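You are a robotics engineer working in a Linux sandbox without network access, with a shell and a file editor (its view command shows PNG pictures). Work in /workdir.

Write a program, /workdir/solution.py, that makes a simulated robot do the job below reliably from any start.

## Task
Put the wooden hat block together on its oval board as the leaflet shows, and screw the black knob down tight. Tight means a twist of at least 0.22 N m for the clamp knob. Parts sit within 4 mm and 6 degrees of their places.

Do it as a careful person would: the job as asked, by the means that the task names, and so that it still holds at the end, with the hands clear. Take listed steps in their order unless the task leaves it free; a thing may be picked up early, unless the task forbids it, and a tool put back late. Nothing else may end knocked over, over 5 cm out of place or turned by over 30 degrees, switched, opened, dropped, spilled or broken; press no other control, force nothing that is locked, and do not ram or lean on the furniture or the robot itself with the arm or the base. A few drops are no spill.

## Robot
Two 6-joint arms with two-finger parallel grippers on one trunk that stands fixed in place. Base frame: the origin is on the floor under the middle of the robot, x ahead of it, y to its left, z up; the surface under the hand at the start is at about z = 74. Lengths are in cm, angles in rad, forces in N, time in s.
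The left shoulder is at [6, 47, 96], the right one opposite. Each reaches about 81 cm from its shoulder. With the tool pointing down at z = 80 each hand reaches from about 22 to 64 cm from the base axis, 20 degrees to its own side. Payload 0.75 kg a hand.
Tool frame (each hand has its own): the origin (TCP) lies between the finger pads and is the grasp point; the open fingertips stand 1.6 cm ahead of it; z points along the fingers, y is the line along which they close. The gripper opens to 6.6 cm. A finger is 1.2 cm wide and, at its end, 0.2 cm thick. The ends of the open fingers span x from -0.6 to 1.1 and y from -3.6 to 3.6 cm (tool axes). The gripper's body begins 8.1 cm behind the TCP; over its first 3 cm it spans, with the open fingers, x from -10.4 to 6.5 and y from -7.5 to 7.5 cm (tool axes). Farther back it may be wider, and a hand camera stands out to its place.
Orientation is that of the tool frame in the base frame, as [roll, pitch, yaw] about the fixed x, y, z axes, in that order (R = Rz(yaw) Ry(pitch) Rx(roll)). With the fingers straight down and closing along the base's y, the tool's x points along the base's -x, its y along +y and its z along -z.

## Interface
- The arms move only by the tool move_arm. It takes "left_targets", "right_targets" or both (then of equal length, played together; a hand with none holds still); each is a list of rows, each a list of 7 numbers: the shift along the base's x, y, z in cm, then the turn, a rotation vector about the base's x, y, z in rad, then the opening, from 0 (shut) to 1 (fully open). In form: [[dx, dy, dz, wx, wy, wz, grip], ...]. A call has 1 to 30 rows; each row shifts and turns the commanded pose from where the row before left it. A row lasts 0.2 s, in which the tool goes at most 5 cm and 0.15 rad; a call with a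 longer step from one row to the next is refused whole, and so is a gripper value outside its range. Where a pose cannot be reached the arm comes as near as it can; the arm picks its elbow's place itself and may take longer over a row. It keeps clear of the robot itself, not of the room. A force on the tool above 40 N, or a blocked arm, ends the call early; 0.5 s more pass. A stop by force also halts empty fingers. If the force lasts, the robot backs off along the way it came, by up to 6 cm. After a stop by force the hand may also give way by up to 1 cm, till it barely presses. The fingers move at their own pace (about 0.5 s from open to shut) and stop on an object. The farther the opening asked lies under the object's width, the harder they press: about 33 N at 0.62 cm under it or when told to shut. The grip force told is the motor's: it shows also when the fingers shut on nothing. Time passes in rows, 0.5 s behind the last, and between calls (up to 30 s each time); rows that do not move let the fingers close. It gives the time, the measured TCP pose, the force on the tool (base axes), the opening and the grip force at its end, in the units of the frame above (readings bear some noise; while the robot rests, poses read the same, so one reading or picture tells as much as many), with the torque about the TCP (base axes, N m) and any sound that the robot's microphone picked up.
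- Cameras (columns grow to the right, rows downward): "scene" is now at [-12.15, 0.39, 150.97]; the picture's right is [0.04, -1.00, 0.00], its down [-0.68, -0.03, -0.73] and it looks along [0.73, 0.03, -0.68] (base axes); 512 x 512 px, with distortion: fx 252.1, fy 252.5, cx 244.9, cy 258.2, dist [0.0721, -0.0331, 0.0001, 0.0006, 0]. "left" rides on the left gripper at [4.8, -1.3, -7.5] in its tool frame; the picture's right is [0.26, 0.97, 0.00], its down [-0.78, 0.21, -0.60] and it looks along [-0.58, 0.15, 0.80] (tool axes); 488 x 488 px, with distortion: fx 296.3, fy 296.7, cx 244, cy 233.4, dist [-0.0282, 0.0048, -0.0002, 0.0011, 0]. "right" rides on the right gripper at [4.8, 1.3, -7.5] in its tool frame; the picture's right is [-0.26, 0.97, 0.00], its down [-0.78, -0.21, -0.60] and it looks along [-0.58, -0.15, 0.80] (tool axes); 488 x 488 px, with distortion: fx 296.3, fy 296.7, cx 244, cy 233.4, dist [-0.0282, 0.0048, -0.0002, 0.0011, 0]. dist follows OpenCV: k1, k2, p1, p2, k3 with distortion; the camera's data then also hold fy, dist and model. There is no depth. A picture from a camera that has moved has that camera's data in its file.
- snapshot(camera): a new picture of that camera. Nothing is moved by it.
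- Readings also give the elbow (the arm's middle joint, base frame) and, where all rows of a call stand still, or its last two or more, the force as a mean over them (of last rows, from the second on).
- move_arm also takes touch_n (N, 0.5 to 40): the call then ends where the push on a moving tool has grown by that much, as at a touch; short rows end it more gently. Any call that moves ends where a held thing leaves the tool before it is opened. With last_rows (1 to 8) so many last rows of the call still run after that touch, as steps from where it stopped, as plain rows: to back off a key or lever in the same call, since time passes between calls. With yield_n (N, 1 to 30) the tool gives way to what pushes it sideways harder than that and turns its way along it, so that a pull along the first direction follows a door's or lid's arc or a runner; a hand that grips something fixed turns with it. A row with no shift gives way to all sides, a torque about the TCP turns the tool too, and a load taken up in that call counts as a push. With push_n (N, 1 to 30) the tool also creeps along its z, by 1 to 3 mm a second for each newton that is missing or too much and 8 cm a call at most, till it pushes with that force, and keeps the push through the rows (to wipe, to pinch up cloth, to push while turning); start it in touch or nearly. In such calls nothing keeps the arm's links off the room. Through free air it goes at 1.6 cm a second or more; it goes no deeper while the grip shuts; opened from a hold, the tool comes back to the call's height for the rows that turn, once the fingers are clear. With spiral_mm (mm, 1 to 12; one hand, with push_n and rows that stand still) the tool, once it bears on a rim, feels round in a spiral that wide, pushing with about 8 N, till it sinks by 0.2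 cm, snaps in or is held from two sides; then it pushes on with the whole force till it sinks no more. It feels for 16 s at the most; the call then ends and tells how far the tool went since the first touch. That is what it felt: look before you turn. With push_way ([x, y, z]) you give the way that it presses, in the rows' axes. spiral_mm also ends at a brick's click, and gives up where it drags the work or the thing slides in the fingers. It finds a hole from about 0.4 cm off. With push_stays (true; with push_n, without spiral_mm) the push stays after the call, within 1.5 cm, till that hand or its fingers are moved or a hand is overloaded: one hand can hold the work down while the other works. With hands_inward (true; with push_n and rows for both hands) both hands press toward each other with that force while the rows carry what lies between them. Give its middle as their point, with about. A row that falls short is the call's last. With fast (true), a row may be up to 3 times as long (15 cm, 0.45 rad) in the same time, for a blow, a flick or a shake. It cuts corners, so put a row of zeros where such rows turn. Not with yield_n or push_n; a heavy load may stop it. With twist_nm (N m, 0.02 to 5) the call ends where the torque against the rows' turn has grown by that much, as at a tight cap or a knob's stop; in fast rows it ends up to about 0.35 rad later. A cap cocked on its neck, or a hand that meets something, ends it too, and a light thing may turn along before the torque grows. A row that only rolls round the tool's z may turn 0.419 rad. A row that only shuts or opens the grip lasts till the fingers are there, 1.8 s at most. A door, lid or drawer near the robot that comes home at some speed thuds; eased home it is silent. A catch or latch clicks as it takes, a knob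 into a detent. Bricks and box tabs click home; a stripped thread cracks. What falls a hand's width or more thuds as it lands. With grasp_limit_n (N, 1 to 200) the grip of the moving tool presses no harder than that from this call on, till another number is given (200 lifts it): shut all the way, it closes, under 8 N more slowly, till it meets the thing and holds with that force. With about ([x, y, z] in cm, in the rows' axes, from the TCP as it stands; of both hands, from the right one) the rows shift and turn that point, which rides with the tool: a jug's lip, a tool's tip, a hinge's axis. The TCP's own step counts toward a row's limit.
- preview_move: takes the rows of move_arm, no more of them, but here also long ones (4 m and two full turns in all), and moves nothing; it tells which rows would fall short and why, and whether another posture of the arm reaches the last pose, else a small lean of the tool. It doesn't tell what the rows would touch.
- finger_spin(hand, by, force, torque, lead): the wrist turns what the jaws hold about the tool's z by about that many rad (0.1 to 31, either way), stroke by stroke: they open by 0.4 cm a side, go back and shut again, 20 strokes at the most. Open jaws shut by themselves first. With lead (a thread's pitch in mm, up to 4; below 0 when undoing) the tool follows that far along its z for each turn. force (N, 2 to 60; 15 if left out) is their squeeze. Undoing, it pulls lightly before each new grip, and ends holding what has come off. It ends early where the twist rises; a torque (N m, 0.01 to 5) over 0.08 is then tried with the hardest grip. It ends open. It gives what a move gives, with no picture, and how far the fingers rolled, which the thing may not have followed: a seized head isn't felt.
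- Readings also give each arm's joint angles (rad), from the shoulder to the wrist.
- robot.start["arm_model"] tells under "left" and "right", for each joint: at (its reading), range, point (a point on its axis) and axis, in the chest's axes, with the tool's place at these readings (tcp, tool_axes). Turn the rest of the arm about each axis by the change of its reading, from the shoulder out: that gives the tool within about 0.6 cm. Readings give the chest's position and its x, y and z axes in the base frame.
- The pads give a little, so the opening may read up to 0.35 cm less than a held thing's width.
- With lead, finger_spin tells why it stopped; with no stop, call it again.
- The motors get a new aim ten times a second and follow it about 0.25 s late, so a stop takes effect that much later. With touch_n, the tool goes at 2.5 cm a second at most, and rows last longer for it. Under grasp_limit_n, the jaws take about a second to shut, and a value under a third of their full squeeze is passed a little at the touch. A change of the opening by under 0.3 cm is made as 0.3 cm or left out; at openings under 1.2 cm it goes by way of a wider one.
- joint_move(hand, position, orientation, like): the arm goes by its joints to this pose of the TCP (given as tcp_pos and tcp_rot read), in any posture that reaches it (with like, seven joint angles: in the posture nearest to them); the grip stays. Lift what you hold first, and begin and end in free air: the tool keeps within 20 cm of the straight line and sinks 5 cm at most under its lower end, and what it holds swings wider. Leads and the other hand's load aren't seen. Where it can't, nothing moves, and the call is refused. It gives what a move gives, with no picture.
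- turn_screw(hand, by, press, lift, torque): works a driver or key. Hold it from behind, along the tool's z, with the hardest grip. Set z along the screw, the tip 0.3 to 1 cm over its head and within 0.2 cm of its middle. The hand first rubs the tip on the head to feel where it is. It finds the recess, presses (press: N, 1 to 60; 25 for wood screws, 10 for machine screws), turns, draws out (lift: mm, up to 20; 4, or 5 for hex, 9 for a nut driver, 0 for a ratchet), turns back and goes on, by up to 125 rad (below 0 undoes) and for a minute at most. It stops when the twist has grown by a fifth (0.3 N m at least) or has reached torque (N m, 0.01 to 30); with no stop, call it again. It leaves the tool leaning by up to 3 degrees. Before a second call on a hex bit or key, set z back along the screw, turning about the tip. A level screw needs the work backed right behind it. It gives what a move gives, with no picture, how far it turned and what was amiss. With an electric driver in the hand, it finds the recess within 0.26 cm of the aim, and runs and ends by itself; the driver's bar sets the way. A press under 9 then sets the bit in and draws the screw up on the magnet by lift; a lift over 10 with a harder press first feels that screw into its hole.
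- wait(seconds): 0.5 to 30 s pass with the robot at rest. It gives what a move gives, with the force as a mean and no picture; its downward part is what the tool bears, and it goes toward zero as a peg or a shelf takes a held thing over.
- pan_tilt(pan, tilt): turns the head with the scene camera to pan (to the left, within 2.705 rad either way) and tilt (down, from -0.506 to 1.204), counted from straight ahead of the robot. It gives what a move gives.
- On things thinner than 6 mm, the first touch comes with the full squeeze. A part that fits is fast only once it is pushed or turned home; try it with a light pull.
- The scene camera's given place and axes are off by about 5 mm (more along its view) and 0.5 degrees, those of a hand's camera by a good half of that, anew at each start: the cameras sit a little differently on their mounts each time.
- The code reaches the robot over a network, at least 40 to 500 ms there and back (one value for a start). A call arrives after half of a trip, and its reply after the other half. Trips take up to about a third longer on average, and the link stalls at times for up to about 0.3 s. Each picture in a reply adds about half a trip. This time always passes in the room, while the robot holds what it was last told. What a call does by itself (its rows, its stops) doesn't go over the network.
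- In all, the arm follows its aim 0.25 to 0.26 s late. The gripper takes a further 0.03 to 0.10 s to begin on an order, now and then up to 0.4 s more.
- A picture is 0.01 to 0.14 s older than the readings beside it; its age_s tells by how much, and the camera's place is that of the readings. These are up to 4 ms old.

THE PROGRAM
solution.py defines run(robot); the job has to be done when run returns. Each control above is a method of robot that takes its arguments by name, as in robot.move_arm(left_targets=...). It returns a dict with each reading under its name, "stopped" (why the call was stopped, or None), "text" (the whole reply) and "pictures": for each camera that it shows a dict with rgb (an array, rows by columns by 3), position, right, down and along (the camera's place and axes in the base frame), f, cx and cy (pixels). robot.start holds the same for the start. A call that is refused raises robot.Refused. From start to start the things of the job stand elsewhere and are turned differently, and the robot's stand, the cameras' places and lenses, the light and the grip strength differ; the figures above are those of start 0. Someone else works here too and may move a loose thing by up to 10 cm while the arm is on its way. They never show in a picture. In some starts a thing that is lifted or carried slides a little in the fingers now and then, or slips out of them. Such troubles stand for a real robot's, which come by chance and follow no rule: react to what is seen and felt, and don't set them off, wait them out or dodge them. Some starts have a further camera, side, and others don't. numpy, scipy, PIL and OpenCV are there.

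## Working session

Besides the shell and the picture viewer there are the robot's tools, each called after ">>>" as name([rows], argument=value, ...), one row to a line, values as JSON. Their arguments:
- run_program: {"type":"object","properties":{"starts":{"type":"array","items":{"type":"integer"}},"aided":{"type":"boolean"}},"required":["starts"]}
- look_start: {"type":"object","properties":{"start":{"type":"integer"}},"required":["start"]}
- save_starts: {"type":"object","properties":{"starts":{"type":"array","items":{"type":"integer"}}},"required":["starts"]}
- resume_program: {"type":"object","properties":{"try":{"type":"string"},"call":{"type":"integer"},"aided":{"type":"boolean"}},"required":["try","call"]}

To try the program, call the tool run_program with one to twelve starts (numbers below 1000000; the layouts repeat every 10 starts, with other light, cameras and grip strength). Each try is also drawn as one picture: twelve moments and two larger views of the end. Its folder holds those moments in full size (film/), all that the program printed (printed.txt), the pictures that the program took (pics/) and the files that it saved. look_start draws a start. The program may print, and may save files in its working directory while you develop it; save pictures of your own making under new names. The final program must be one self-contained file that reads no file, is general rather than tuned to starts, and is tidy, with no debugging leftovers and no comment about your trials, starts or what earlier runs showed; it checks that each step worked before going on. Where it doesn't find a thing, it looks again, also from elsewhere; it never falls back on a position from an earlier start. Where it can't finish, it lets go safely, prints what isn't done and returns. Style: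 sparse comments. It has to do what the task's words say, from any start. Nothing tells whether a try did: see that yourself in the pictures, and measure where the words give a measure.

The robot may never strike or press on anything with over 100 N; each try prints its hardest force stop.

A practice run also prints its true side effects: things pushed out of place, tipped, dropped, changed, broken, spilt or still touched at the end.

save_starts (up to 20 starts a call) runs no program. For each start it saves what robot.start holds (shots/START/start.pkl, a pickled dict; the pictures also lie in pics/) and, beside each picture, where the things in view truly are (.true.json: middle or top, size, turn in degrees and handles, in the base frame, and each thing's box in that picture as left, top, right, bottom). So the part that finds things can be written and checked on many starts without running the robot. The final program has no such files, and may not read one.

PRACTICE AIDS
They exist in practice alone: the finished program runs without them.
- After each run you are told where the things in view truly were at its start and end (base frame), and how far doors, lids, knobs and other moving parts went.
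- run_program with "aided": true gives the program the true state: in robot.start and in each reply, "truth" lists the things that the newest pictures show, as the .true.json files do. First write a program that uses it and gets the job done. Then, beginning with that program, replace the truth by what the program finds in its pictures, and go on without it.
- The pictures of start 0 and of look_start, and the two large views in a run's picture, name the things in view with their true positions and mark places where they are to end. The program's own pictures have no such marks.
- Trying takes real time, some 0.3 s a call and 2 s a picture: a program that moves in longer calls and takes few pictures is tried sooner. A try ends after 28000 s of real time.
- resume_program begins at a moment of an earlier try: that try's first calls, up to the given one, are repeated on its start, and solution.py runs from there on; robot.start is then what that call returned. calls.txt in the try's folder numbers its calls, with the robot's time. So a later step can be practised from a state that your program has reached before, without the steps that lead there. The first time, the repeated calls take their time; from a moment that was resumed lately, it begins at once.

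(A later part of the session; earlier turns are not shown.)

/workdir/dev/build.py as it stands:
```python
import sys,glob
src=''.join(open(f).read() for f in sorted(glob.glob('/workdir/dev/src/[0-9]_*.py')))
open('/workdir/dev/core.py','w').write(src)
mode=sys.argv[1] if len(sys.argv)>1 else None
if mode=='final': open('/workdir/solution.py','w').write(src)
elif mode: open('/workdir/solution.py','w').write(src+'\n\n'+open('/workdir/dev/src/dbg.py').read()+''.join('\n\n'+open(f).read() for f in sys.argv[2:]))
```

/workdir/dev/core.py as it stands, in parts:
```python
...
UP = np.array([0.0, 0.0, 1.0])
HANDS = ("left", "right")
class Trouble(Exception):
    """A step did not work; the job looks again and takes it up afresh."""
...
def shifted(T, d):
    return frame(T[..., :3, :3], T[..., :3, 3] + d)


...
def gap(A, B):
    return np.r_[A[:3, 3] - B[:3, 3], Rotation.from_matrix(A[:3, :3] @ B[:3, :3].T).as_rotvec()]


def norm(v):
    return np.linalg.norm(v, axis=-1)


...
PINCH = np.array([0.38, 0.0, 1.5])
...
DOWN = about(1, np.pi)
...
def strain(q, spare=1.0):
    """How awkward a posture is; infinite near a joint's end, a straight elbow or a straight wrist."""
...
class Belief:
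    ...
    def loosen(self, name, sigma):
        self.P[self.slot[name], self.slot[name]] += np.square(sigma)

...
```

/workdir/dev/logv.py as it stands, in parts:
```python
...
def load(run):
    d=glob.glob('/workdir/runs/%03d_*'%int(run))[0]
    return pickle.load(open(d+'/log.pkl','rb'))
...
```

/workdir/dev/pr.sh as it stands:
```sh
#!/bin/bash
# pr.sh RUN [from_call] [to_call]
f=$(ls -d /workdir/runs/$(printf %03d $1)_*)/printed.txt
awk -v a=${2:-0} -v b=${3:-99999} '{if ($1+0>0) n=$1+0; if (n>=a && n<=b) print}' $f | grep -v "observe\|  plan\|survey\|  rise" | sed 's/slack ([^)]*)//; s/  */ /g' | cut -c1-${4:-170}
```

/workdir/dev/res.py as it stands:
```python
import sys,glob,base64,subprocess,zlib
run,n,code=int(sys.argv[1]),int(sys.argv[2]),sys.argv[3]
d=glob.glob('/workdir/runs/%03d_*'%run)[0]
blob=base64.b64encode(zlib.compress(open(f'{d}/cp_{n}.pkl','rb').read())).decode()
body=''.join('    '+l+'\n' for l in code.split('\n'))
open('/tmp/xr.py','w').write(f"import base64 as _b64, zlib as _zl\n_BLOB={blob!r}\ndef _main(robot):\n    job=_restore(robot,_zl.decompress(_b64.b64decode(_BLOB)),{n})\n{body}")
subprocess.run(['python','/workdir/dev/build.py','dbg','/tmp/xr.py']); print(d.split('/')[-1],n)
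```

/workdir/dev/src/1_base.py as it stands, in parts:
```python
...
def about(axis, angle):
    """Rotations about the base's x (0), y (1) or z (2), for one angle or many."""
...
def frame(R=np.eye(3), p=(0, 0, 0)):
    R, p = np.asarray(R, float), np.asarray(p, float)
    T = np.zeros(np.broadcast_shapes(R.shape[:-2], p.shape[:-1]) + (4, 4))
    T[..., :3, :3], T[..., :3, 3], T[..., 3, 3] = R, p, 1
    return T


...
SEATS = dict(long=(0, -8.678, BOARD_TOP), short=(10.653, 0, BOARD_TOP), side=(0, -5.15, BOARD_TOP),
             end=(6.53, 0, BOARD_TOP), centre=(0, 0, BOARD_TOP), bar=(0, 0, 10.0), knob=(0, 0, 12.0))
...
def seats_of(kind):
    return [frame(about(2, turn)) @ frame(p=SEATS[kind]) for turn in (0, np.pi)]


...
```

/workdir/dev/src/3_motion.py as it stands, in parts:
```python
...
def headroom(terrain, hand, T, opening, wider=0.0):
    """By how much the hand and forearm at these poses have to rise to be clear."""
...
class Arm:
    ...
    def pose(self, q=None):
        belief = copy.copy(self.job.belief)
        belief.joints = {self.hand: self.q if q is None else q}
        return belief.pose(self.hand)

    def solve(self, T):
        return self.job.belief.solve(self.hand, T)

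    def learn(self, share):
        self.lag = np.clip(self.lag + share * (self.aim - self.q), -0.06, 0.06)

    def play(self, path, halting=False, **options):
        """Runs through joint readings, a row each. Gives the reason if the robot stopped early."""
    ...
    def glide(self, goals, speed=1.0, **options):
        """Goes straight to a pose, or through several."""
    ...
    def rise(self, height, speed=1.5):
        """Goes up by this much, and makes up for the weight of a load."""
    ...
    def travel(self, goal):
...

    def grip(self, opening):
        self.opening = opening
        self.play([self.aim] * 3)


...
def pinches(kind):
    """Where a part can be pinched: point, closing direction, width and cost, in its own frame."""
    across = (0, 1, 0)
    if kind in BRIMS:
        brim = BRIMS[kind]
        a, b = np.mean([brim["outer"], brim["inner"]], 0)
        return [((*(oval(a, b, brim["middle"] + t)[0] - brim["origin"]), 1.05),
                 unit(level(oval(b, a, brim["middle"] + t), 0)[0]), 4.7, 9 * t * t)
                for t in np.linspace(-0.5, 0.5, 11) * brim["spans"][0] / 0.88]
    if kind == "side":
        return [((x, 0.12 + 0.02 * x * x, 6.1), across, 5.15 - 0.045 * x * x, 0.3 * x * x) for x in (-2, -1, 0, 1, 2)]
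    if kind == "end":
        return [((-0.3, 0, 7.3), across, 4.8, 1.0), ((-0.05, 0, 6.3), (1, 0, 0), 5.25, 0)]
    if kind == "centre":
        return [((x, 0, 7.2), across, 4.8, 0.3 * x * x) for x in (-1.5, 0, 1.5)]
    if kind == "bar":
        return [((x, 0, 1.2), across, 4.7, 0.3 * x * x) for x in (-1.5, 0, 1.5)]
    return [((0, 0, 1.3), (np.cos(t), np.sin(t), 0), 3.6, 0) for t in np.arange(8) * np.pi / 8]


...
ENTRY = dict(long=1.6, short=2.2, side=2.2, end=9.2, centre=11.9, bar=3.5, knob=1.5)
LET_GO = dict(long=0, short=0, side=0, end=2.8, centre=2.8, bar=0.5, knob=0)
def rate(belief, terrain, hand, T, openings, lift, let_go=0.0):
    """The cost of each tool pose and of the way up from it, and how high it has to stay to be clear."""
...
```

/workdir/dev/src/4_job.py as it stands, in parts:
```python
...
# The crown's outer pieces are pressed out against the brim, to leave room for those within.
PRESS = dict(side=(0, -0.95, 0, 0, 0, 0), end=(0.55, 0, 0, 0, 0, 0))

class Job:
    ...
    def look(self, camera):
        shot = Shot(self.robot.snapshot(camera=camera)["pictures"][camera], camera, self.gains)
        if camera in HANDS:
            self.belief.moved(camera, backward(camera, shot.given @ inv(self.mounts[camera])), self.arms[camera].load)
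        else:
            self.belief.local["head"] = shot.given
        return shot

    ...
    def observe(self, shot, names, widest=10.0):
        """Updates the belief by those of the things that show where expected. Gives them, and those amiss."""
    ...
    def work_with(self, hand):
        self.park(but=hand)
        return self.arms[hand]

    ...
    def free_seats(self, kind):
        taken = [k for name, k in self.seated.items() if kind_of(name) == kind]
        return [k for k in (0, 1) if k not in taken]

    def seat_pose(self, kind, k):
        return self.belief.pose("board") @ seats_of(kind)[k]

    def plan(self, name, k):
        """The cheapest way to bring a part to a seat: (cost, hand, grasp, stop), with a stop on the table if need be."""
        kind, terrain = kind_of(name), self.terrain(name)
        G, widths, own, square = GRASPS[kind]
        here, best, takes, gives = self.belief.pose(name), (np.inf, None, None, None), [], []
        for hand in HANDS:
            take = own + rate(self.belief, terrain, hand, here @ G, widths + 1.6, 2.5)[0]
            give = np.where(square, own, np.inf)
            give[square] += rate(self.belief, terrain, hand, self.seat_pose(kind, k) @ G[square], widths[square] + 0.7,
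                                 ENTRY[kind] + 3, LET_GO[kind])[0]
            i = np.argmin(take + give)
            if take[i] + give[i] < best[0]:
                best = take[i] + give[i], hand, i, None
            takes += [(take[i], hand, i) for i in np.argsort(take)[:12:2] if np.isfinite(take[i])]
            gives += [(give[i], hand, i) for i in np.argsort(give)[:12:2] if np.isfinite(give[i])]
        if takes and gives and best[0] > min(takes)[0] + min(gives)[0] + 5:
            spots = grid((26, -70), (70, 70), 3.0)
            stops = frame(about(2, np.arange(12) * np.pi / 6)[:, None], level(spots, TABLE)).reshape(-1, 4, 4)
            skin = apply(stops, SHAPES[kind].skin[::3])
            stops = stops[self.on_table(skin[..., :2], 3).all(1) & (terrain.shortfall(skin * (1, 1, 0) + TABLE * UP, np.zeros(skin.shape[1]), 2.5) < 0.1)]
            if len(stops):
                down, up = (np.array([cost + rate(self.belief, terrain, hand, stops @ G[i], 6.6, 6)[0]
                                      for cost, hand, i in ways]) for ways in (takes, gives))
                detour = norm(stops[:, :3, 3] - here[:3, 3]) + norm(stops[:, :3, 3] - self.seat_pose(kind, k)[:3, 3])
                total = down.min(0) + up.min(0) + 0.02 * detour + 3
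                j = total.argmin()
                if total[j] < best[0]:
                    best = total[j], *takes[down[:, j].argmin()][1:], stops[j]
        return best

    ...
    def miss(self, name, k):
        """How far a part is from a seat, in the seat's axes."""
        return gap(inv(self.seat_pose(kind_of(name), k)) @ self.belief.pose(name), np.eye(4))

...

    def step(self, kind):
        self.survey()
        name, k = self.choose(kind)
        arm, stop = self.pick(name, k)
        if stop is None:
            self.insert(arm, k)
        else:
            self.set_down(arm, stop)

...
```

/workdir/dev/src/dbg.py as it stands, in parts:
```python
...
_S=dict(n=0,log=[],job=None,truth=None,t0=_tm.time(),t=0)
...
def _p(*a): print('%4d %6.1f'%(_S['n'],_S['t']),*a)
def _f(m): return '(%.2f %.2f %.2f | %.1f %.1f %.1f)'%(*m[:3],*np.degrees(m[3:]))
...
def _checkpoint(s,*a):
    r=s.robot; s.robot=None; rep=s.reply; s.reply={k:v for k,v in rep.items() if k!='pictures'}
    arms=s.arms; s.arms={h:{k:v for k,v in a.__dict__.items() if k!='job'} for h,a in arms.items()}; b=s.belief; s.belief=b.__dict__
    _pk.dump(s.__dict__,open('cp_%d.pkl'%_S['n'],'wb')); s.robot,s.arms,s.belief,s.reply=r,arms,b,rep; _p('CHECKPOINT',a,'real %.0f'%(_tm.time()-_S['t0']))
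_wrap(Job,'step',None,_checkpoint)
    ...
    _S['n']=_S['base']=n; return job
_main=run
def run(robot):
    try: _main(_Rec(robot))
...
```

View /workdir/runs/022_start0/film.png

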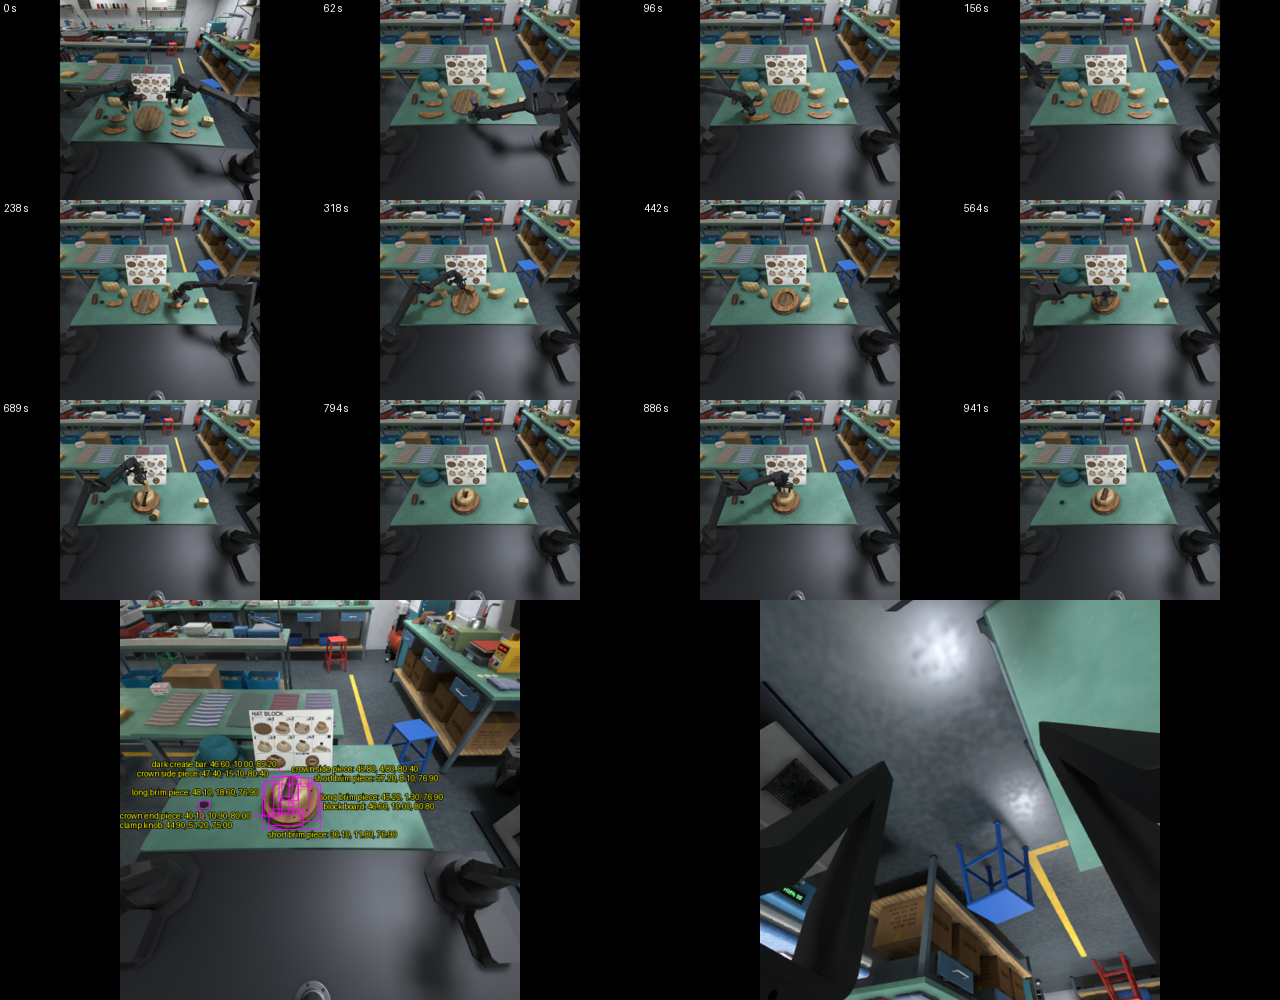

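```bash
cd /workdir; sed -i 's#^f=.*#f=$(ls -d /workdir/runs/$1 2>/dev/null || ls -d /workdir/runs/$(printf %03d $1)_*)/printed.txt#' dev/pr.sh; for s in 0 1; do grep "CHECKPOINT\|NOTE\|AMISS\|LOST" runs/022_start$s/printed.txt | cut -c1-100 | tr '\n' ';' | sed 's/  */ /g; s/CHECKPOINT//g'; echo; done; dev/pr.sh 022_start0 290 416 150
```

```text
 28 76.2  ('long',) real 77; 36 102.2 observe left long2:0.08/240 AMISS {'long 2'}; 62 148.3  ('long',) real 151; 90 211.4  ('short',) real 216; 111 271.3  ('short',) real 268; 140 339.9  ('short',) real 338; 166 392.6  ('side',) real 392; 187 437.9  ('side',) real 433; 218 495.9  ('side',) real 498; 255 579.6  ('end',) real 586; 283 642.5  ('end',) real 644; 328 722.7  ('end',) real 724; 357 789.2  ('centre',) real 785; 376 836.4  ('centre',) real 831; 406 887.7  ('bar',) real 894; 433 941.0  () real 959;
 27 74.4  ('long',) real 73; 66 159.2  ('long',) real 163; 97 229.1  ('short',) real 236; 146 318.6  ('short',) real 345; 171 367.8  ('side',) real 398; 203 431.5  ('side',) real 461; 230 486.1  ('end',) real 520; 255 551.8  ('end',) real 583; 289 623.9  ('end',) real 659; 318 686.8  ('centre',) real 722; 355 775.7  ('bar',) real 822; 382 838.4  () real 900;
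 290 663.0 settle 1 (0.03 0.10 0.05 | 0.3 -0.2 -0.0) lag [ -1. -19. -13. 3. 7. 10.]
 292 665.7 glide (0.20 0.07 0.25 | 0.2 -0.3 -0.1) F [2.2, -1.0, 2.9]
 293 667.2 grip 0.00 -> 5.07 33.3
 295 669.7 glide (-0.31 0.17 -0.49 | 0.6 0.9 -0.2) F [2.1, -0.7, -4.3]
 296 669.7 held end 1 w 5.07 in hand (-0.11 -0.12 -0.05 | 0.8 -1.3 0.1) miss 
 305 681.0 held end 1 w 5.07 in hand (-0.02 -0.02 -0.01 | 0.1 -0.1 -0.0) miss (-0.63 0.62 10.84 | 0.7 0.4 0.8)
 310 693.3 settle 5 (-0.03 0.10 -0.09 | 0.1 0.1 0.1) lag [ -2. -22. -19. -5. 0. 1.]
 311 693.3 held end 1 w 5.07 in hand (-0.01 -0.01 -0.01 | 0.0 -0.1 0.1) miss (-0.31 0.22 10.15 | 0.2 -0.0 0.6)
 317 706.7 settle 6 (0.05 -0.07 0.37 | -0.3 -0.3 -0.1) lag [ -0. -19. -21. -2. 7. 1.]
 318 706.7 held end 1 w 5.07 in hand (0.00 -0.00 0.00 | 0.0 -0.0 -0.0) miss (-0.21 -0.03 10.62 | -0.4 -0.3 0.4)
 319 709.9 glide (0.13 0.10 -0.24 | 0.5 0.2 0.2) F [5.7, -3.9, 1.2]
 320 709.9 held end 1 w 5.07 in hand (-0.01 0.01 -0.01 | -0.0 -0.1 -0.0) miss (-0.19 0.24 7.61 | 0.4 0.3 0.8)
 321 712.4 glide (0.06 0.03 0.05 | -0.0 0.1 0.1) F [3.4, -1.4, 1.3]
 322 714.4 glide (0.09 0.06 0.19 | -0.1 -0.0 0.2) F [0.1, -0.3, 1.8]
 323 716.3 glide (-0.03 0.15 -0.05 | 0.1 0.4 0.3) F [-4.5, 2.8, 1.0]
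 324 718.4 glide (-0.18 0.08 0.08 | 0.1 0.4 -0.1) F [-12.1, 7.3, -0.7]
 325 718.4 held end 1 w 5.07 in hand (-0.01 0.01 -0.00 | -0.1 -0.1 -0.0) miss (0.09 0.08 1.15 | 0.2 0.4 0.2)
 326 720.5 grip 6.60 -> 6.57 0.0
 327 722.7 glide (-0.14 0.23 -0.15 | 0.6 0.3 0.0) F [-0.5, -0.7, -4.5]
 328 722.7 SEATED long2(0.03 -0.08 0.02 | 0.0 0.0 0.2) long1(0.05 -0.05 0.01 | 0.0 0.0 -0.1) short2(0.04 0.05 0.03 | -0.0 0.0 0.3) short1(0.04 0.00 0.
 328 722.7 CHECKPOINT ('end',) real 724
 333 740.4 inspect end 2 (28.7 -0.7 74.0 -121)
 335 746.0 settle 1 (0.15 -0.32 0.38 | -0.7 -0.3 0.2) lag [ -0. -18. -13. -5. 8. 7.]
 337 749.7 settle 1 (0.07 -0.10 0.10 | -0.2 0.0 0.5) lag [ -0. -18. -13. -5. 8. 7.]
 338 752.1 glide (0.12 -0.07 0.11 | -0.2 -0.0 0.7) F [0.7, -0.7, 1.8]
 339 753.6 grip 0.00 -> 5.07 33.1
 340 755.3 glide (-0.18 0.18 -0.46 | 0.8 0.7 0.5) F [-0.3, -0.6, -6.1]
 341 755.3 held end 2 w 5.07 in hand (-0.16 0.07 -0.04 | -0.4 -1.1 0.5) miss 
 344 766.6 held end 2 w 5.07 in hand (0.07 -0.03 0.01 | 0.2 0.5 0.2) miss (-0.36 0.06 11.19 | 0.4 0.0 0.5)
 346 773.8 settle 2 (0.03 -0.06 0.26 | -0.1 -0.2 0.2) lag [ 1. -19. -12. -3. 4. 5.]
 347 773.8 held end 2 w 5.07 in hand (0.04 -0.02 0.01 | 0.1 0.3 0.1) miss (-0.18 0.08 10.33 | 0.3 -0.1 0.3)
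 348 776.8 glide (0.03 0.00 0.32 | -0.4 -0.0 0.3) F [1.0, -0.5, 1.1]
 349 776.8 held end 2 w 5.07 in hand (0.01 0.00 0.00 | -0.0 0.1 -0.1) miss (-0.31 0.07 8.27 | 0.5 -0.0 0.6)
 350 779.1 glide (0.11 0.06 0.29 | -0.2 -0.2 0.0) F [1.0, -0.8, 1.3]
 351 781.0 glide (0.15 0.04 0.18 | -0.2 -0.3 0.2) F [1.0, 0.0, 2.6]
 352 782.9 glide (0.05 0.06 0.21 | -0.2 -0.1 0.1) F [0.1, -0.2, 1.9]
 353 785.0 glide (0.13 0.04 0.01 | -0.1 -0.1 0.1) F [7.6, -5.3, -4.3]
 354 785.0 held end 2 w 5.07 in hand (-0.01 0.01 0.00 | -0.0 -0.1 -0.1) miss (0.20 0.05 1.11 | 0.1 -0.1 0.6)
 355 787.0 grip 6.60 -> 6.57 0.0
 356 789.2 glide (-0.16 0.04 -0.04 | 0.3 0.4 -0.2) F [-0.3, -0.3, -4.3]
 357 789.2 SEATED long2(0.03 -0.08 0.02 | 0.0 0.0 0.1) long1(0.05 -0.08 0.01 | 0.0 0.1 0.1) short2(0.04 0.05 0.03 | -0.0 0.0 0.4) short1(0.05 0.04 0.0
 357 789.2 CHECKPOINT ('centre',) real 785
 361 802.5 inspect centre 1 (41.7 -42.0 74.0 81)
 363 808.9 settle 1 (0.26 0.27 0.50 | 0.5 -0.6 0.2) lag [ -1. -14. -5. -3. -4. 7.]
 365 812.7 settle 1 (0.13 -0.07 0.08 | 0.0 -0.3 -0.2) lag [ -1. -14. -5. -3. -4. 7.]
 366 814.7 glide (0.14 -0.04 0.16 | -0.1 -0.2 -0.2) F [0.3, -0.6, 3.5]
 367 816.2 grip 0.00 -> 4.79 33.5
 368 818.0 glide (-0.25 -0.12 -0.11 | -0.0 0.3 -0.3) F [0.4, 0.0, -6.9]
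 369 818.0 held centre 1 w 4.79 in hand (-0.07 0.16 -0.05 | -1.2 -0.0 -0.1) miss 
 371 823.9 held centre 1 w 4.79 in hand (0.00 -0.00 -0.01 | 0.0 -0.1 0.1) miss 
 373 831.0 settle 2 (0.10 -0.02 0.04 | 0.2 -0.2 0.1) lag [ -3. -16. -13. 1. 4. -0.]
 374 832.7 glide (-0.01 -0.08 0.17 | 0.1 -0.1 0.1) F [0.7, 0.2, 5.7]
 375 834.3 grip 6.30 -> 6.28 0.0
 376 836.4 glide (-0.25 -0.33 -0.12 | -0.4 0.4 -0.0) F [0.7, -0.5, -3.6]
 376 836.4 CHECKPOINT ('centre',) real 831
 380 846.4 inspect centre 1 (31.8 -4.1 74.0 -61)
 382 851.9 settle 1 (0.06 0.07 0.05 | 0.1 -0.0 0.0) lag [ 1. -19. -12. -3. 4. 5.]
 384 854.4 glide (0.11 -0.02 0.17 | -0.1 -0.3 -0.0) F [0.5, -0.7, 2.6]
 385 855.9 grip 0.00 -> 4.77 32.6
 387 858.3 glide (-0.07 0.47 -0.86 | 1.4 0.6 0.1) F [-0.2, -0.9, -5.6]
 388 859.6 glide (0.11 0.09 0.18 | -0.1 -0.2 -0.0) F [1.4, -5.7, -3.7]
 389 859.6 held centre 1 w 4.77 in hand (-0.03 -0.10 0.02 | 0.7 -0.6 -0.0) miss 
 393 865.7 held centre 1 w 4.77 in hand (-0.01 -0.02 0.00 | 0.1 -0.1 -0.1) miss (0.17 0.24 14.20 | -0.1 -0.6 0.8)
 395 872.8 settle 2 (0.01 -0.04 -0.19 | 0.2 0.1 0.1) lag [ 0. -19. -16. 0. 4. 3.]
 396 872.8 held centre 1 w 4.77 in hand (-0.00 0.00 0.00 | -0.0 -0.0 -0.0) miss (0.01 0.03 12.79 | 0.3 0.1 0.6)
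 397 875.9 glide (0.11 0.01 -0.36 | 0.5 0.1 0.3) F [9.8, -9.9, 1.0]
 398 875.9 held centre 1 w 4.77 in hand (0.00 -0.01 -0.00 | 0.1 -0.0 -0.0) miss (0.07 0.13 10.34 | 0.5 0.2 0.8)
 399 878.3 glide (0.05 0.03 -0.38 | 0.4 0.1 0.3) F [3.6, -4.3, 0.4]
 400 880.0 glide (-0.03 0.07 -0.04 | 0.2 -0.1 0.5) F [2.6, -2.7, 0.3]
 401 881.8 glide (0.03 0.00 0.12 | 0.1 -0.1 0.8) F [-0.6, 0.3, 0.9]
 402 883.5 glide (0.01 -0.03 0.29 | 0.1 -0.1 0.4) F [0.2, -1.1, 1.7]
 403 883.5 held centre 1 w 4.77 in hand (-0.03 0.03 0.03 | -0.3 -0.2 0.0) miss (0.18 0.01 2.39 | 0.5 0.1 1.0)
 404 885.6 grip 6.30 -> 6.27 0.1
 405 887.7 glide (-0.02 0.18 -0.40 | 0.5 0.1 0.2) F [0.6, -1.5, -3.7]
 406 887.7 SEATED long2(0.04 -0.08 0.02 | 0.0 0.0 0.1) long1(0.07 -0.06 0.02 | 0.0 0.1 0.1) short2(0.04 0.06 0.03 | -0.0 0.0 0.4) short1(0.04 0.03 0.0
 406 887.7 CHECKPOINT ('bar',) real 894
 410 896.1 inspect bar 1 (49.2 59.2 74.0 14)
 412 901.7 settle 1 (0.27 0.20 0.29 | 0.3 -0.7 -0.0) lag [ -1. -15. -13. -1. 9. 1.]
 414 905.4 settle 1 (0.03 0.12 0.18 | 0.3 -0.2 0.2) lag [ -1. -15. -13. -1. 9. 1.]
 415 907.4 glide (-0.28 0.07 0.10 | 0.2 0.5 0.3) F [-1.8, -1.4, 3.6]
 416 908.9 grip 0.00 -> 4.62 33.0
```

```bash
cd /workdir; python - <<'E'
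p='dev/src/1_base.py'; s=open(p).read()
s=s.replace("""    return [frame(about(2, turn)) @ frame(p=SEATS[kind]) for turn in (0, np.pi)]""",
"""    count = 12 if kind == "knob" else 2
    return frame(about(2, np.arange(count) * 2 * np.pi / count)) @ frame(p=SEATS[kind])""")
open(p,'w').write(s)
p='dev/src/3_motion.py'; s=open(p).read()
s=s.replace("""    return [((0, 0, 1.3), (np.cos(t), np.sin(t), 0), 3.6, 0) for t in np.arange(8) * np.pi / 8]""",
"""    return [((0, 0, 1.05), (np.cos(t), np.sin(t), 0), 3.6, 0) for t in np.arange(6) * np.pi / 6]""")
open(p,'w').write(s)
p='dev/src/4_job.py'; s=open(p).read()
s=s.replace("return [k for k in (0, 1) if k not in taken]","return [k for k in range(len(seats_of(kind))) if k not in taken]")
s=s.replace("""            give[square] += rate(self.belief, terrain, hand, self.seat_pose(kind, k) @ G[square], widths[square] + 0.7,
                                 ENTRY[kind] + 3, LET_GO[kind])[0]
""","""            turned = range(k - 3, k + 1) if kind == "knob" else [k]
            give[square] += np.max([rate(self.belief, terrain, hand, self.seat_pose(kind, j) @ G[square],
                                         widths[square] + 0.7, ENTRY[kind] + 3, LET_GO[kind])[0] for j in turned], 0)
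""")
open(p,'w').write(s)
p='dev/src/dbg.py'; s=open(p).read()
s=s.replace("_main=run\n","""def _tr(word):
    return [(t.get('middle'),t.get('turn',t.get('turned'))) for t in (_S['truth'] or []) if word in str(t)]
_main=run
""")
open(p,'w').write(s)
p='dev/res.py'; s=open(p).read()
s=s.replace("""run,n,code=int(sys.argv[1]),int(sys.argv[2]),sys.argv[3]
d=glob.glob('/workdir/runs/%03d_*'%run)[0]""","""run,n,code=sys.argv[1],int(sys.argv[2]),sys.argv[3]
d=glob.glob('/workdir/runs/'+(run if '_' in run else '%03d_*'%int(run)))[0]""")
open(p,'w').write(s)
p='dev/logv.py'; s=open(p).read()
s=s.replace("d=glob.glob('/workdir/runs/%03d_*'%int(run))[0]","d=glob.glob('/workdir/runs/'+(run if '_' in str(run) else '%03d_*'%int(run)))[0]")
open(p,'w').write(s)
E
python - <<'E'
import pickle
L=pickle.load(open('/workdir/runs/022_start0/log.pkl','rb'))
print([t for t in L['log'][-1][2]['truth'] if 'knob' in str(t)])
E
python dev/res.py 022_start0 433 "name,k=job.choose('knob')
arm,stop=job.pick(name,k)
arm.travel(job.aim_for(arm,k,ENTRY['knob']+2,0)); job.watch(arm)
job.line_up(arm,k,2.4,0)
_checkpoint(job,k)
arm.glide(job.aim_for(arm,k,0.7,0),0.3); job.watch(arm); _p(_tr('knob'))
for j in range(1,4):
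    arm.glide(job.aim_for(arm,k-j,0.7,0),2.0); job.watch(arm); _p(_tr('knob'),job.reply[arm.hand+'_moment'])
_checkpoint(job,k)
for j in range(4):
    r=job.call('finger_spin',hand=arm.hand,by=6.28,force=15,torque=0.3,lead=1.5); print(r['text'][:900]); job.look(arm.hand); _p(_tr('knob'))
"
```

```text
[{'name': 'clamp knob', 'centre': [44.9, 51.2, 75.0], 'size': [3.6, 3.6, 2.0], 'yaw': 27.0, 'tilt': 0, 'foot_top_z': [74.0, 76.0]}]
022_start0 433
```

>>> resume_program(try="022_start0", call=433, aided=true)

```text
start 0: the program ran to its end; ended at 1314 s after 31 calls; force stops 0; side effects: none; picture: runs/023_start0/film.png
truly, at the start (base frame, cm): block board middle [46.6, 10.0, 80.8], turned 170.0 degrees; long brim piece middle [31.6, 38.8, 75.1], turned -90.0 degrees; long brim piece middle [31.0, -21.0, 75.1], turned -87.0 degrees; short brim piece middle [43.1, 38.8, 75.1], turned -174.0 degrees; short brim piece middle [41.2, -19.4, 75.1], turned -177.0 degrees; crown side piece middle [62.1, 47.4, 78.6], turned -94.0 degrees; crown side piece middle [51.6, -20.9, 78.6], turned -75.0 degrees; crown end piece middle [53.5, 31.6, 78.2], turned -132.0 degrees; crown end piece middle [62.4, -12.1, 78.2], turned -25.0 degrees; centre block middle [41.4, -41.5, 78.2], turned 80.0 degrees; dark crease bar middle [49.3, 59.5, 75.0], turned -165.0 degrees; clamp knob middle [44.9, 51.2, 75.0], turned 27.0 degrees
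truly, at the end (base frame, cm): block board middle [46.6, 9.9, 80.8], turned 170.0 degrees; long brim piece middle [48.1, 18.6, 76.9], turned 170.0 degrees; long brim piece middle [45.2, 1.3, 76.9], turned -10.0 degrees; short brim piece middle [36.1, 11.8, 76.9], turned 170.0 degrees; short brim piece middle [57.2, 8.1, 76.9], turned -10.0 degrees; crown side piece middle [47.4, 15.1, 80.4], turned 171.0 degrees; crown side piece middle [45.8, 4.8, 80.4], turned -10.0 degrees; crown end piece middle [53.2, 8.7, 80.0], turned -10.0 degrees; crown end piece middle [40.1, 11.0, 80.0], turned 172.0 degrees; centre block middle [46.7, 9.9, 80.0], turned -10.0 degrees; dark crease bar middle [46.6, 10.0, 85.2], turned 175.0 degrees; clamp knob middle [46.6, 9.9, 87.5], turned 155.0 degrees; leaflet middle [79.2, 10.1, 87.3], turned -89.0 degrees
.99]
right_force: [-0.9, -0.1, -0.3]
right_mean force: [-0.11, 0.1, -0.22]
right_moment: [0.04, -0.01, 0.01]
right_grip_width: 6.58
right_grasp_force: 0.1
right_joint angles: [-0.391, -0.457, 0.0, 1.923, 0.0, 1.688, -0.241]
right_elbow: [-1.29, -43.99, 125.6]
chest position: [-0.0, -0.01, 96.01]
chest axes: [[1.0, 0.0, 0.0], [0.0, 1.0, 0.0], [0.0, 0.0, 1.0]]
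head pan, tilt: [0.0, 0.901]
fingers rolled: 4.363
strokes: 6
 460 1140.9 [(None, None)]
 461 1228.7 NOTE finger_spin  ['fingers rolled: 6.283', 'strokes: 6']
time_s: 1228.7
left_tcp_pos: [46.71, 9.08, 88.03]
left_tcp_rot: [3.075, 0.155, 2.918]
left_force: [-1.0, 1.2, -0.9]
left_mean force: [-1.79, 1.85, -0.52]
left_moment: [0.03, 0.09, 0.03]
left_grip_width: 6.6
left_grasp_force: 0.1
left_joint angles: [0.799, 0.731, 0.0, 1.063, -0.148, 1.257, 0.62]
left_elbow: [23.01, 29.49, 114.4]
right_tcp_pos: [26.05, -55.28, 108.66]
right_tcp_rot: [3.138, -0.012, 2.991]
right_force: [-0.7, 0.0, 1.0]
right_mean force: [-0.22, -0.13, 0.04]
right_moment: [-0.03, -0.01, 0.0]
right_grip_width: 6.58
right_grasp_force: 0.0
right_joint angles: [-0.391, -0.457, 0.0, 1.923, 0.0, 1.688, -0.241]
right_elbow: [-1.29, -43.99, 125.6]
chest position: [-0.0, -0.01, 96.01]
chest axes: [[1.0, 0.0, 0.0], [0.0, 1.0, 0.0], [0.0, 0.0, 1.0]]
head pan, tilt: [0.0, 0.901]
fingers rolled: 6.283
strokes: 6
 462 1228.7 [(None, None)]
 463 1313.9 NOTE finger_spin the twist at the wrist rose to the torque asked for ['fingers rolled: 5.463', 'strokes: 6', 'stopped: the twist at the wrist rose to the torque asked for']
time_s: 1313.9
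left_tcp_pos: [46.97, 9.15, 88.03]
left_tcp_rot: [3.107, 0.159, 3.102]
left_force: [-3.2, 3.7, -0.6]
left_mean force: [-2.39, 2.76, -0.4]
left_moment: [-0.09, -0.02, 0.02]
left_grip_width: 6.6
left_grasp_force: 0.0
left_joint angles: [0.794, 0.738, 0.0, 1.049, -0.141, 1.265, 0.792]
left_elbow: [23.21, 29.49, 114.19]
right_tcp_pos: [26.05, -55.28, 108.66]
right_tcp_rot: [3.138, -0.012, 2.991]
right_force: [0.1, 0.1, 0.1]
right_mean force: [-0.04, 0.01, 0.03]
right_moment: [0.0, -0.02, 0.03]
right_grip_width: 6.58
right_grasp_force: 0.1
right_joint angles: [-0.391, -0.457, 0.0, 1.923, 0.0, 1.688, -0.241]
right_elbow: [-1.29, -43.99, 125.6]
chest position: [-0.0, -0.01, 96.01]
chest axes: [[1.0, 0.0, 0.0], [0.0, 1.0, 0.0], [0.0, 0.0, 1.0]]
head pan, tilt: [0.0, 0.901]
fingers rolled: 5.463
strokes: 6
stopped: the twist at the wrist rose to the torque asked for
 464 1313.9 [(None, None)]
 464 1313.9 END real 1308 cpu 5
```

```bash
cd /workdir; grep -v "  plan\|^right_\|^chest\|^head" runs/023_start0/printed.txt | sed 's/slack ([^)]*)//; s/  */ /g' | cut -c1-260 | head -110
```

```text
 435 946.3 inspect knob 1 (44.8 50.9 74.0 0)
 437 952.0 settle 1 (0.21 0.10 0.10 | 0.2 -0.4 0.3) lag [ -1. -13. -13. -6. 11. 10.]
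 438 952.0 observe left knob1:0.84/136 
 439 955.7 settle 1 (0.09 -0.13 -0.02 | -0.1 -0.2 -0.1) lag [ -1. -13. -13. -6. 11. 10.]
 440 957.6 glide (-0.14 -0.03 -0.00 | -0.1 0.1 -0.0) F [-1.9, -0.7, 0.3]
 441 959.7 grip 0.00 -> 3.40 33.6
 442 961.4 glide (-0.32 0.03 -0.04 | -0.1 0.7 -0.1) F [0.2, 0.1, -5.2]
 442 961.4 rise (-0.31 0.03 -0.05 | -0.1 0.7 -0.1) lag [ -1. -13. -13. -6. 11. 10.]
 443 961.4 observe left knob1:0.88/115 
 443 961.4 held knob 1 w 3.40 in hand (-0.02 -0.02 0.01 | 0.6 0.1 0.3) miss 
 445 967.1 observe left knob1:0.87/114 long2:1.00/7 long1:1.00/12 short2:1.00/31 short1:1.00/53 side1:1.00/11 side2:1.00/101 end1:0.87/32 end2:1.00/23 bar1:0.96/70 
 445 967.1 held knob 1 w 3.40 in hand (0.00 0.00 0.01 | 0.0 1.3 0.0) miss (0.36 0.28 3.28 | 1.9 -0.0 -90.6)
 447 974.4 settle 2 (0.06 0.00 -0.22 | -0.1 -0.1 0.1) lag [ 2. -19. -10. -1. 1. 7.]
 448 974.4 observe left knob1:0.88/114 long1:1.00/11 short2:1.00/32 short1:1.00/52 side1:0.93/26 side2:1.00/106 end1:0.90/32 end2:1.00/24 bar1:0.96/71 
 448 974.4 held knob 1 w 3.40 in hand (0.02 0.00 -0.01 | 0.0 0.6 -0.2) miss (-0.04 0.05 2.19 | 0.4 0.7 -89.7)
 448 974.4 CHECKPOINT (9,) real 800
 449 977.2 glide (0.07 0.04 0.12 | -0.2 -0.2 0.1) F [0.7, -1.0, 6.7]
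 450 977.2 observe left knob1:0.91/113 long1:1.00/8 short2:1.00/21 short1:1.00/37 side1:1.00/29 side2:1.00/107 end1:0.96/30 end2:0.91/22 bar1:0.98/71 
 450 977.2 held knob 1 w 3.40 in hand (0.03 0.00 0.02 | 0.1 1.2 -0.1) miss (-0.05 0.01 0.81 | 0.8 1.3 -89.8)
 450 977.2 [(None, None)]
 451 980.0 glide (0.05 0.04 0.14 | -0.1 -0.3 0.5) F [5.1, -4.1, 0.5]
 452 980.0 observe left knob1:0.90/113 long1:1.00/9 short2:1.00/32 short1:1.00/20 side1:0.97/46 side2:1.00/110 end1:1.00/6 end2:0.93/33 bar1:0.97/80 
 452 980.0 held knob 1 w 3.44 in hand (0.03 -0.01 0.01 | 0.6 0.9 0.1) miss (-0.05 -0.01 0.79 | 0.5 1.2 -119.6)
 452 980.0 [(None, None)] [-0.12, -0.23, 0.05]
 453 982.9 glide (0.05 0.02 0.10 | -0.1 -0.3 0.2) F [8.7, -8.4, 3.1]
 454 982.9 observe left knob1:0.93/112 long2:1.00/35 long1:0.98/35 short2:1.00/10 short1:1.00/7 side1:0.97/67 side2:1.00/74 end2:0.97/14 bar1:0.98/74 
 454 982.9 held knob 1 w 3.44 in hand (0.03 -0.01 -0.01 | 0.3 0.6 0.1) miss (-0.07 -0.01 0.79 | 0.6 0.7 -149.9)
 454 982.9 [(None, None)] [0.15, 0.18, 0.05]
 455 985.7 glide (0.05 0.04 0.15 | -0.3 -0.7 0.8) F [9.9, -8.4, 1.8]
 456 985.7 observe left knob1:0.90/112 long2:1.00/45 long1:1.00/30 side1:0.98/55 side2:1.00/43 bar1:0.95/104 
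 456 985.7 held knob 1 w 3.44 in hand (0.03 -0.01 -0.01 | 0.6 0.8 0.3) miss (-0.07 0.01 0.76 | -0.5 -0.9 150.5)
 456 985.7 [(None, None)] [0.05, 0.21, 0.08]
 456 985.7 CHECKPOINT (9,) real 835
 457 1029.0 NOTE finger_spin ['fingers rolled: 6.283', 'strokes: 3']
time_s: 1029.0
left_tcp_pos: [46.23, 9.6, 88.27]
left_tcp_rot: [-3.089, -0.155, -0.188]
left_force: [5.8, -6.3, -0.5]
left_mean force: [5.42, -5.86, -0.48]
left_moment: [-0.12, -0.05, 0.01]
left_grip_width: 6.57
left_grasp_force: 0.0
left_joint angles: [0.796, 0.696, 0.0, 1.117, -0.14, 1.232, -2.491]
left_elbow: [22.59, 30.01, 115.21]
fingers rolled: 6.283
strokes: 3
 458 1029.0 [(None, None)]
 459 1140.9 NOTE finger_spin ['fingers rolled: 4.363', 'strokes: 6']
time_s: 1140.9
left_tcp_pos: [46.46, 8.99, 89.19]
left_tcp_rot: [-3.072, -0.166, -0.34]
left_force: [-6.6, 6.0, -0.4]
left_mean force: [-5.42, 5.85, -0.49]
left_moment: [-0.13, -0.03, 0.0]
left_grip_width: 6.6
left_grasp_force: 0.1
left_joint angles: [0.803, 0.696, 0.0, 1.089, -0.143, 1.243, -2.635]
left_elbow: [22.49, 29.89, 115.21]
fingers rolled: 4.363
strokes: 6
 460 1140.9 [(None, None)]
 461 1228.7 NOTE finger_spin ['fingers rolled: 6.283', 'strokes: 6']
time_s: 1228.7
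left_tcp_pos: [46.71, 9.08, 88.03]
left_tcp_rot: [3.075, 0.155, 2.918]
left_force: [-1.0, 1.2, -0.9]
left_mean force: [-1.79, 1.85, -0.52]
left_moment: [0.03, 0.09, 0.03]
left_grip_width: 6.6
left_grasp_force: 0.1
left_joint angles: [0.799, 0.731, 0.0, 1.063, -0.148, 1.257, 0.62]
left_elbow: [23.01, 29.49, 114.4]
fingers rolled: 6.283
strokes: 6
 462 1228.7 [(None, None)]
 463 1313.9 NOTE finger_spin the twist at the wrist rose to the torque asked for ['fingers rolled: 5.463', 'strokes: 6', 'stopped: the twist at the wrist rose to the torque asked for']
time_s: 1313.9
left_tcp_pos: [46.97, 9.15, 88.03]
left_tcp_rot: [3.107, 0.159, 3.102]
left_force: [-3.2, 3.7, -0.6]
left_mean force: [-2.39, 2.76, -0.4]
left_moment: [-0.09, -0.02, 0.02]
left_grip_width: 6.6
left_grasp_force: 0.0
left_joint angles: [0.794, 0.738, 0.0, 1.049, -0.141, 1.265, 0.792]
left_elbow: [23.21, 29.49, 114.19]
fingers rolled: 5.463
strokes: 6
stopped: the twist at the wrist rose to the torque asked for
 464 1313.9 [(None, None)]
 464 1313.9 END real 1308 cpu 5
```

```bash
cd /workdir; python - <<'E'
import pickle
L=pickle.load(open('/workdir/runs/023_start0/log.pkl','rb'))
for i,(c,k,r) in enumerate(L['log']):
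    if c=='snapshot' and i>14: print(i+433,[(t['name'][:10],t['foot_top_z'],t['yaw'],t['tilt']) for t in r['truth'] if 'knob' in t['name'] or 'bar' in t['name']])
print([t for t in L['log'][12][2]['truth'] if 'board' in t['name'] or 'brim' in t['name']][:2])
p='dev/src/4_job.py'; s=open(p).read()
s=s.replace("""            turned = range(k - 3, k + 1) if kind == "knob" else [k]
            give[square] += np.max([rate(self.belief, terrain, hand, self.seat_pose(kind, j) @ G[square],
                                         widths[square] + 0.7, ENTRY[kind] + 3, LET_GO[kind])[0] for j in turned], 0)
""","""            give[square] += rate(self.belief, terrain, hand, self.seat_pose(kind, k) @ G[square], widths[square] + 0.7,
                                 ENTRY[kind] + 3, LET_GO[kind])[0]
""")
s=s.replace("    def step(self",'''    # ------------------------------------------------------------ the knob

    def stroke(self):
        """The hand and the longest clockwise run of grips on the knob, in the frame of its seat."""
        seat, terrain, best = self.seat_pose("knob", 0), self.terrain(KNOB), (-np.inf, None, None)
        for hand in HANDS:
            for lean in np.radians(np.arange(-30, 31, 3)):
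                R = about(2, -TURN_STEP * np.arange(96)) @ DOWN @ about(1, lean)
                grips = frame(R, 0.95 * UP - R @ PINCH)
                q = self.belief.solve(hand, shifted(seat @ grips, UP))
                good = (strain(q) < 1.0) & (headroom(terrain, hand, shifted(seat @ grips, 0.2 * UP), 5.6) < 0)
                cuts = np.nonzero(~good[1:] | ~good[:-1] | (np.abs(np.diff(q, axis=0)).max(1) > 0.3))[0] + 1
                run = max(np.split(np.arange(96), cuts), key=len)[:31]
                merit = np.log(len(run)) - 1.5 * abs(lean) - 0.5 * strain(q[run]).mean()
                if len(run) > 5 and merit > best[0]:
                    best = merit, hand, grips[run]
        if best[1] is None:
            raise Trouble("no hand can turn the knob")
        return best[1:]

    def tighten(self):
        """Screws the knob down, stroke by stroke, till it stops the wrist's twist again and again."""
        hand, grips = self.stroke()
        arm, total, firm = self.work_with(hand), 0.0, 0
        arm.opening = 5.6
        poses = lambda: shifted(self.seat_pose("knob", 0) @ grips, self.miss(KNOB, 0)[2].clip(0) * UP)
        arm.travel(shifted(poses()[0], 3 * UP))
        while firm < 3:
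            self.belief.loosen(KNOB, (0, 0, 0.08, 0, 0, 0))
            self.observe(self.look(hand), ["board", *self.seated])
            _p(_tr('knob'), _tr('bar'), 'est %.2f' % self.miss(KNOB, 0)[2], 'total %.1f' % total)
            arm.reach(poses()[0])
            arm.grip(0)
            if abs(arm.width - 3.5) > 0.4 or total > 70:
                raise Trouble("the knob does not screw down")
            before = arm.pose()
            sink = 0.15 + PITCH * TURN_STEP * np.arange(len(grips)) / (2 * np.pi)
            stop = arm.play(arm.solve(shifted(poses(), -sink[:, None] * UP)), twist_nm=0.35)
            done = np.argmin(norm(arm.solve(poses()) - arm.q))
            _p('turned', done, len(grips), stop, self.reply[hand + '_moment'], self.reply[hand + '_force'], arm.width, _f(gap(arm.pose(), poses()[done])))
            total += done * TURN_STEP
            firm = firm + 1 if stop and done * TURN_STEP < 0.7 else 0
            arm.grip(5.6)
            arm.play(arm.solve(shifted(poses()[done::-1], 0.3 * UP)))
        arm.rise(4.5, 1.0)

    def step(self''')
s=s.replace("""PRESS = dict""","""KNOB, PITCH, TURN_STEP = "knob 1", 0.125, 0.135
PRESS = dict""")
open(p,'w').write(s)
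p='dev/src/3_motion.py'; s=open(p).read()
s=s.replace("    def grip(self",'''    def reach(self, goal):
        """Comes to a pose close by without backing off."""
        for _ in range(3):
            self.glide(goal, 0.6)
            if norm(gap(goal, self.pose())[:3]) < 0.3:
                break
            self.learn(0.7)

    def grip(self''')
open(p,'w').write(s)
p='dev/src/dbg.py'; s=open(p).read()
s=s.replace("return [(t.get('middle'),t.get('turn',t.get('turned'))) for t in (_S['truth'] or []) if word in str(t)]","return [(t['foot_top_z'][0],t['yaw']) for t in (_S['truth'] or []) if word in t['name']]")
open(p,'w').write(s)
E
python dev/res.py 022_start0 433 "name,k=job.choose('knob')
arm,stop=job.pick(name,k)
arm.travel(job.aim_for(arm,k,ENTRY['knob']+2,0)); job.watch(arm)
job.line_up(arm,k,2.4,0)
arm.glide(job.aim_for(arm,k,0.5,0),0.3); job.watch(arm); _p(_tr('knob'))
job.let_go(arm,shifted(job.seat_pose('knob',0),job.miss(name,k)[2]*UP),SEATED*(0.2,0.2,5,1,1,0.1),'board'); job.seated[name]=0
job.tighten()
job.survey(); _p(_tr('knob'))
"
```

```text
448 [('dark creas', [84.2, 86.2], 171.0, 0), ('clamp knob', [88.3, 90.4], 108.0, 2)]
450 [('dark creas', [84.2, 86.2], 171.0, 0), ('clamp knob', [86.9, 88.9], 108.0, 0)]
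452 [('dark creas', [84.2, 86.2], 171.0, 0), ('clamp knob', [86.9, 88.9], 79.0, 0)]
454 [('dark creas', [84.2, 86.2], 171.0, 0), ('clamp knob', [86.9, 88.9], 50.0, 0)]
456 [('dark creas', [84.2, 86.2], 171.0, 0), ('clamp knob', [86.9, 88.9], 21.0, 0)]
458 [('dark creas', [84.2, 86.2], 171.0, 0), ('clamp knob', [86.8, 88.8], 25.0, 0)]
460 [('dark creas', [84.2, 86.2], 175.0, 0), ('clamp knob', [86.7, 88.7], 127.0, 0)]
462 [('dark creas', [84.2, 86.2], 172.0, 0), ('clamp knob', [86.6, 88.6], 136.0, 0)]
464 [('dark creas', [84.2, 86.2], 175.0, 0), ('clamp knob', [86.5, 88.5], 155.0, 0)]
[{'name': 'block board', 'centre': [46.6, 10.0, 80.8], 'size': [30.4, 27.4, 13.5], 'yaw': 170.0, 'tilt': 0, 'foot_top_z': [74.0, 87.5]}, {'name': 'long brim piece', 'centre': [48.1, 18.6, 76.9], 'size': [21.7, 7.5, 2.2], 'yaw': 170.0, 'tilt': 0, 'foot_top_z': [75.8, 78.0]}]
022_start0 433
```

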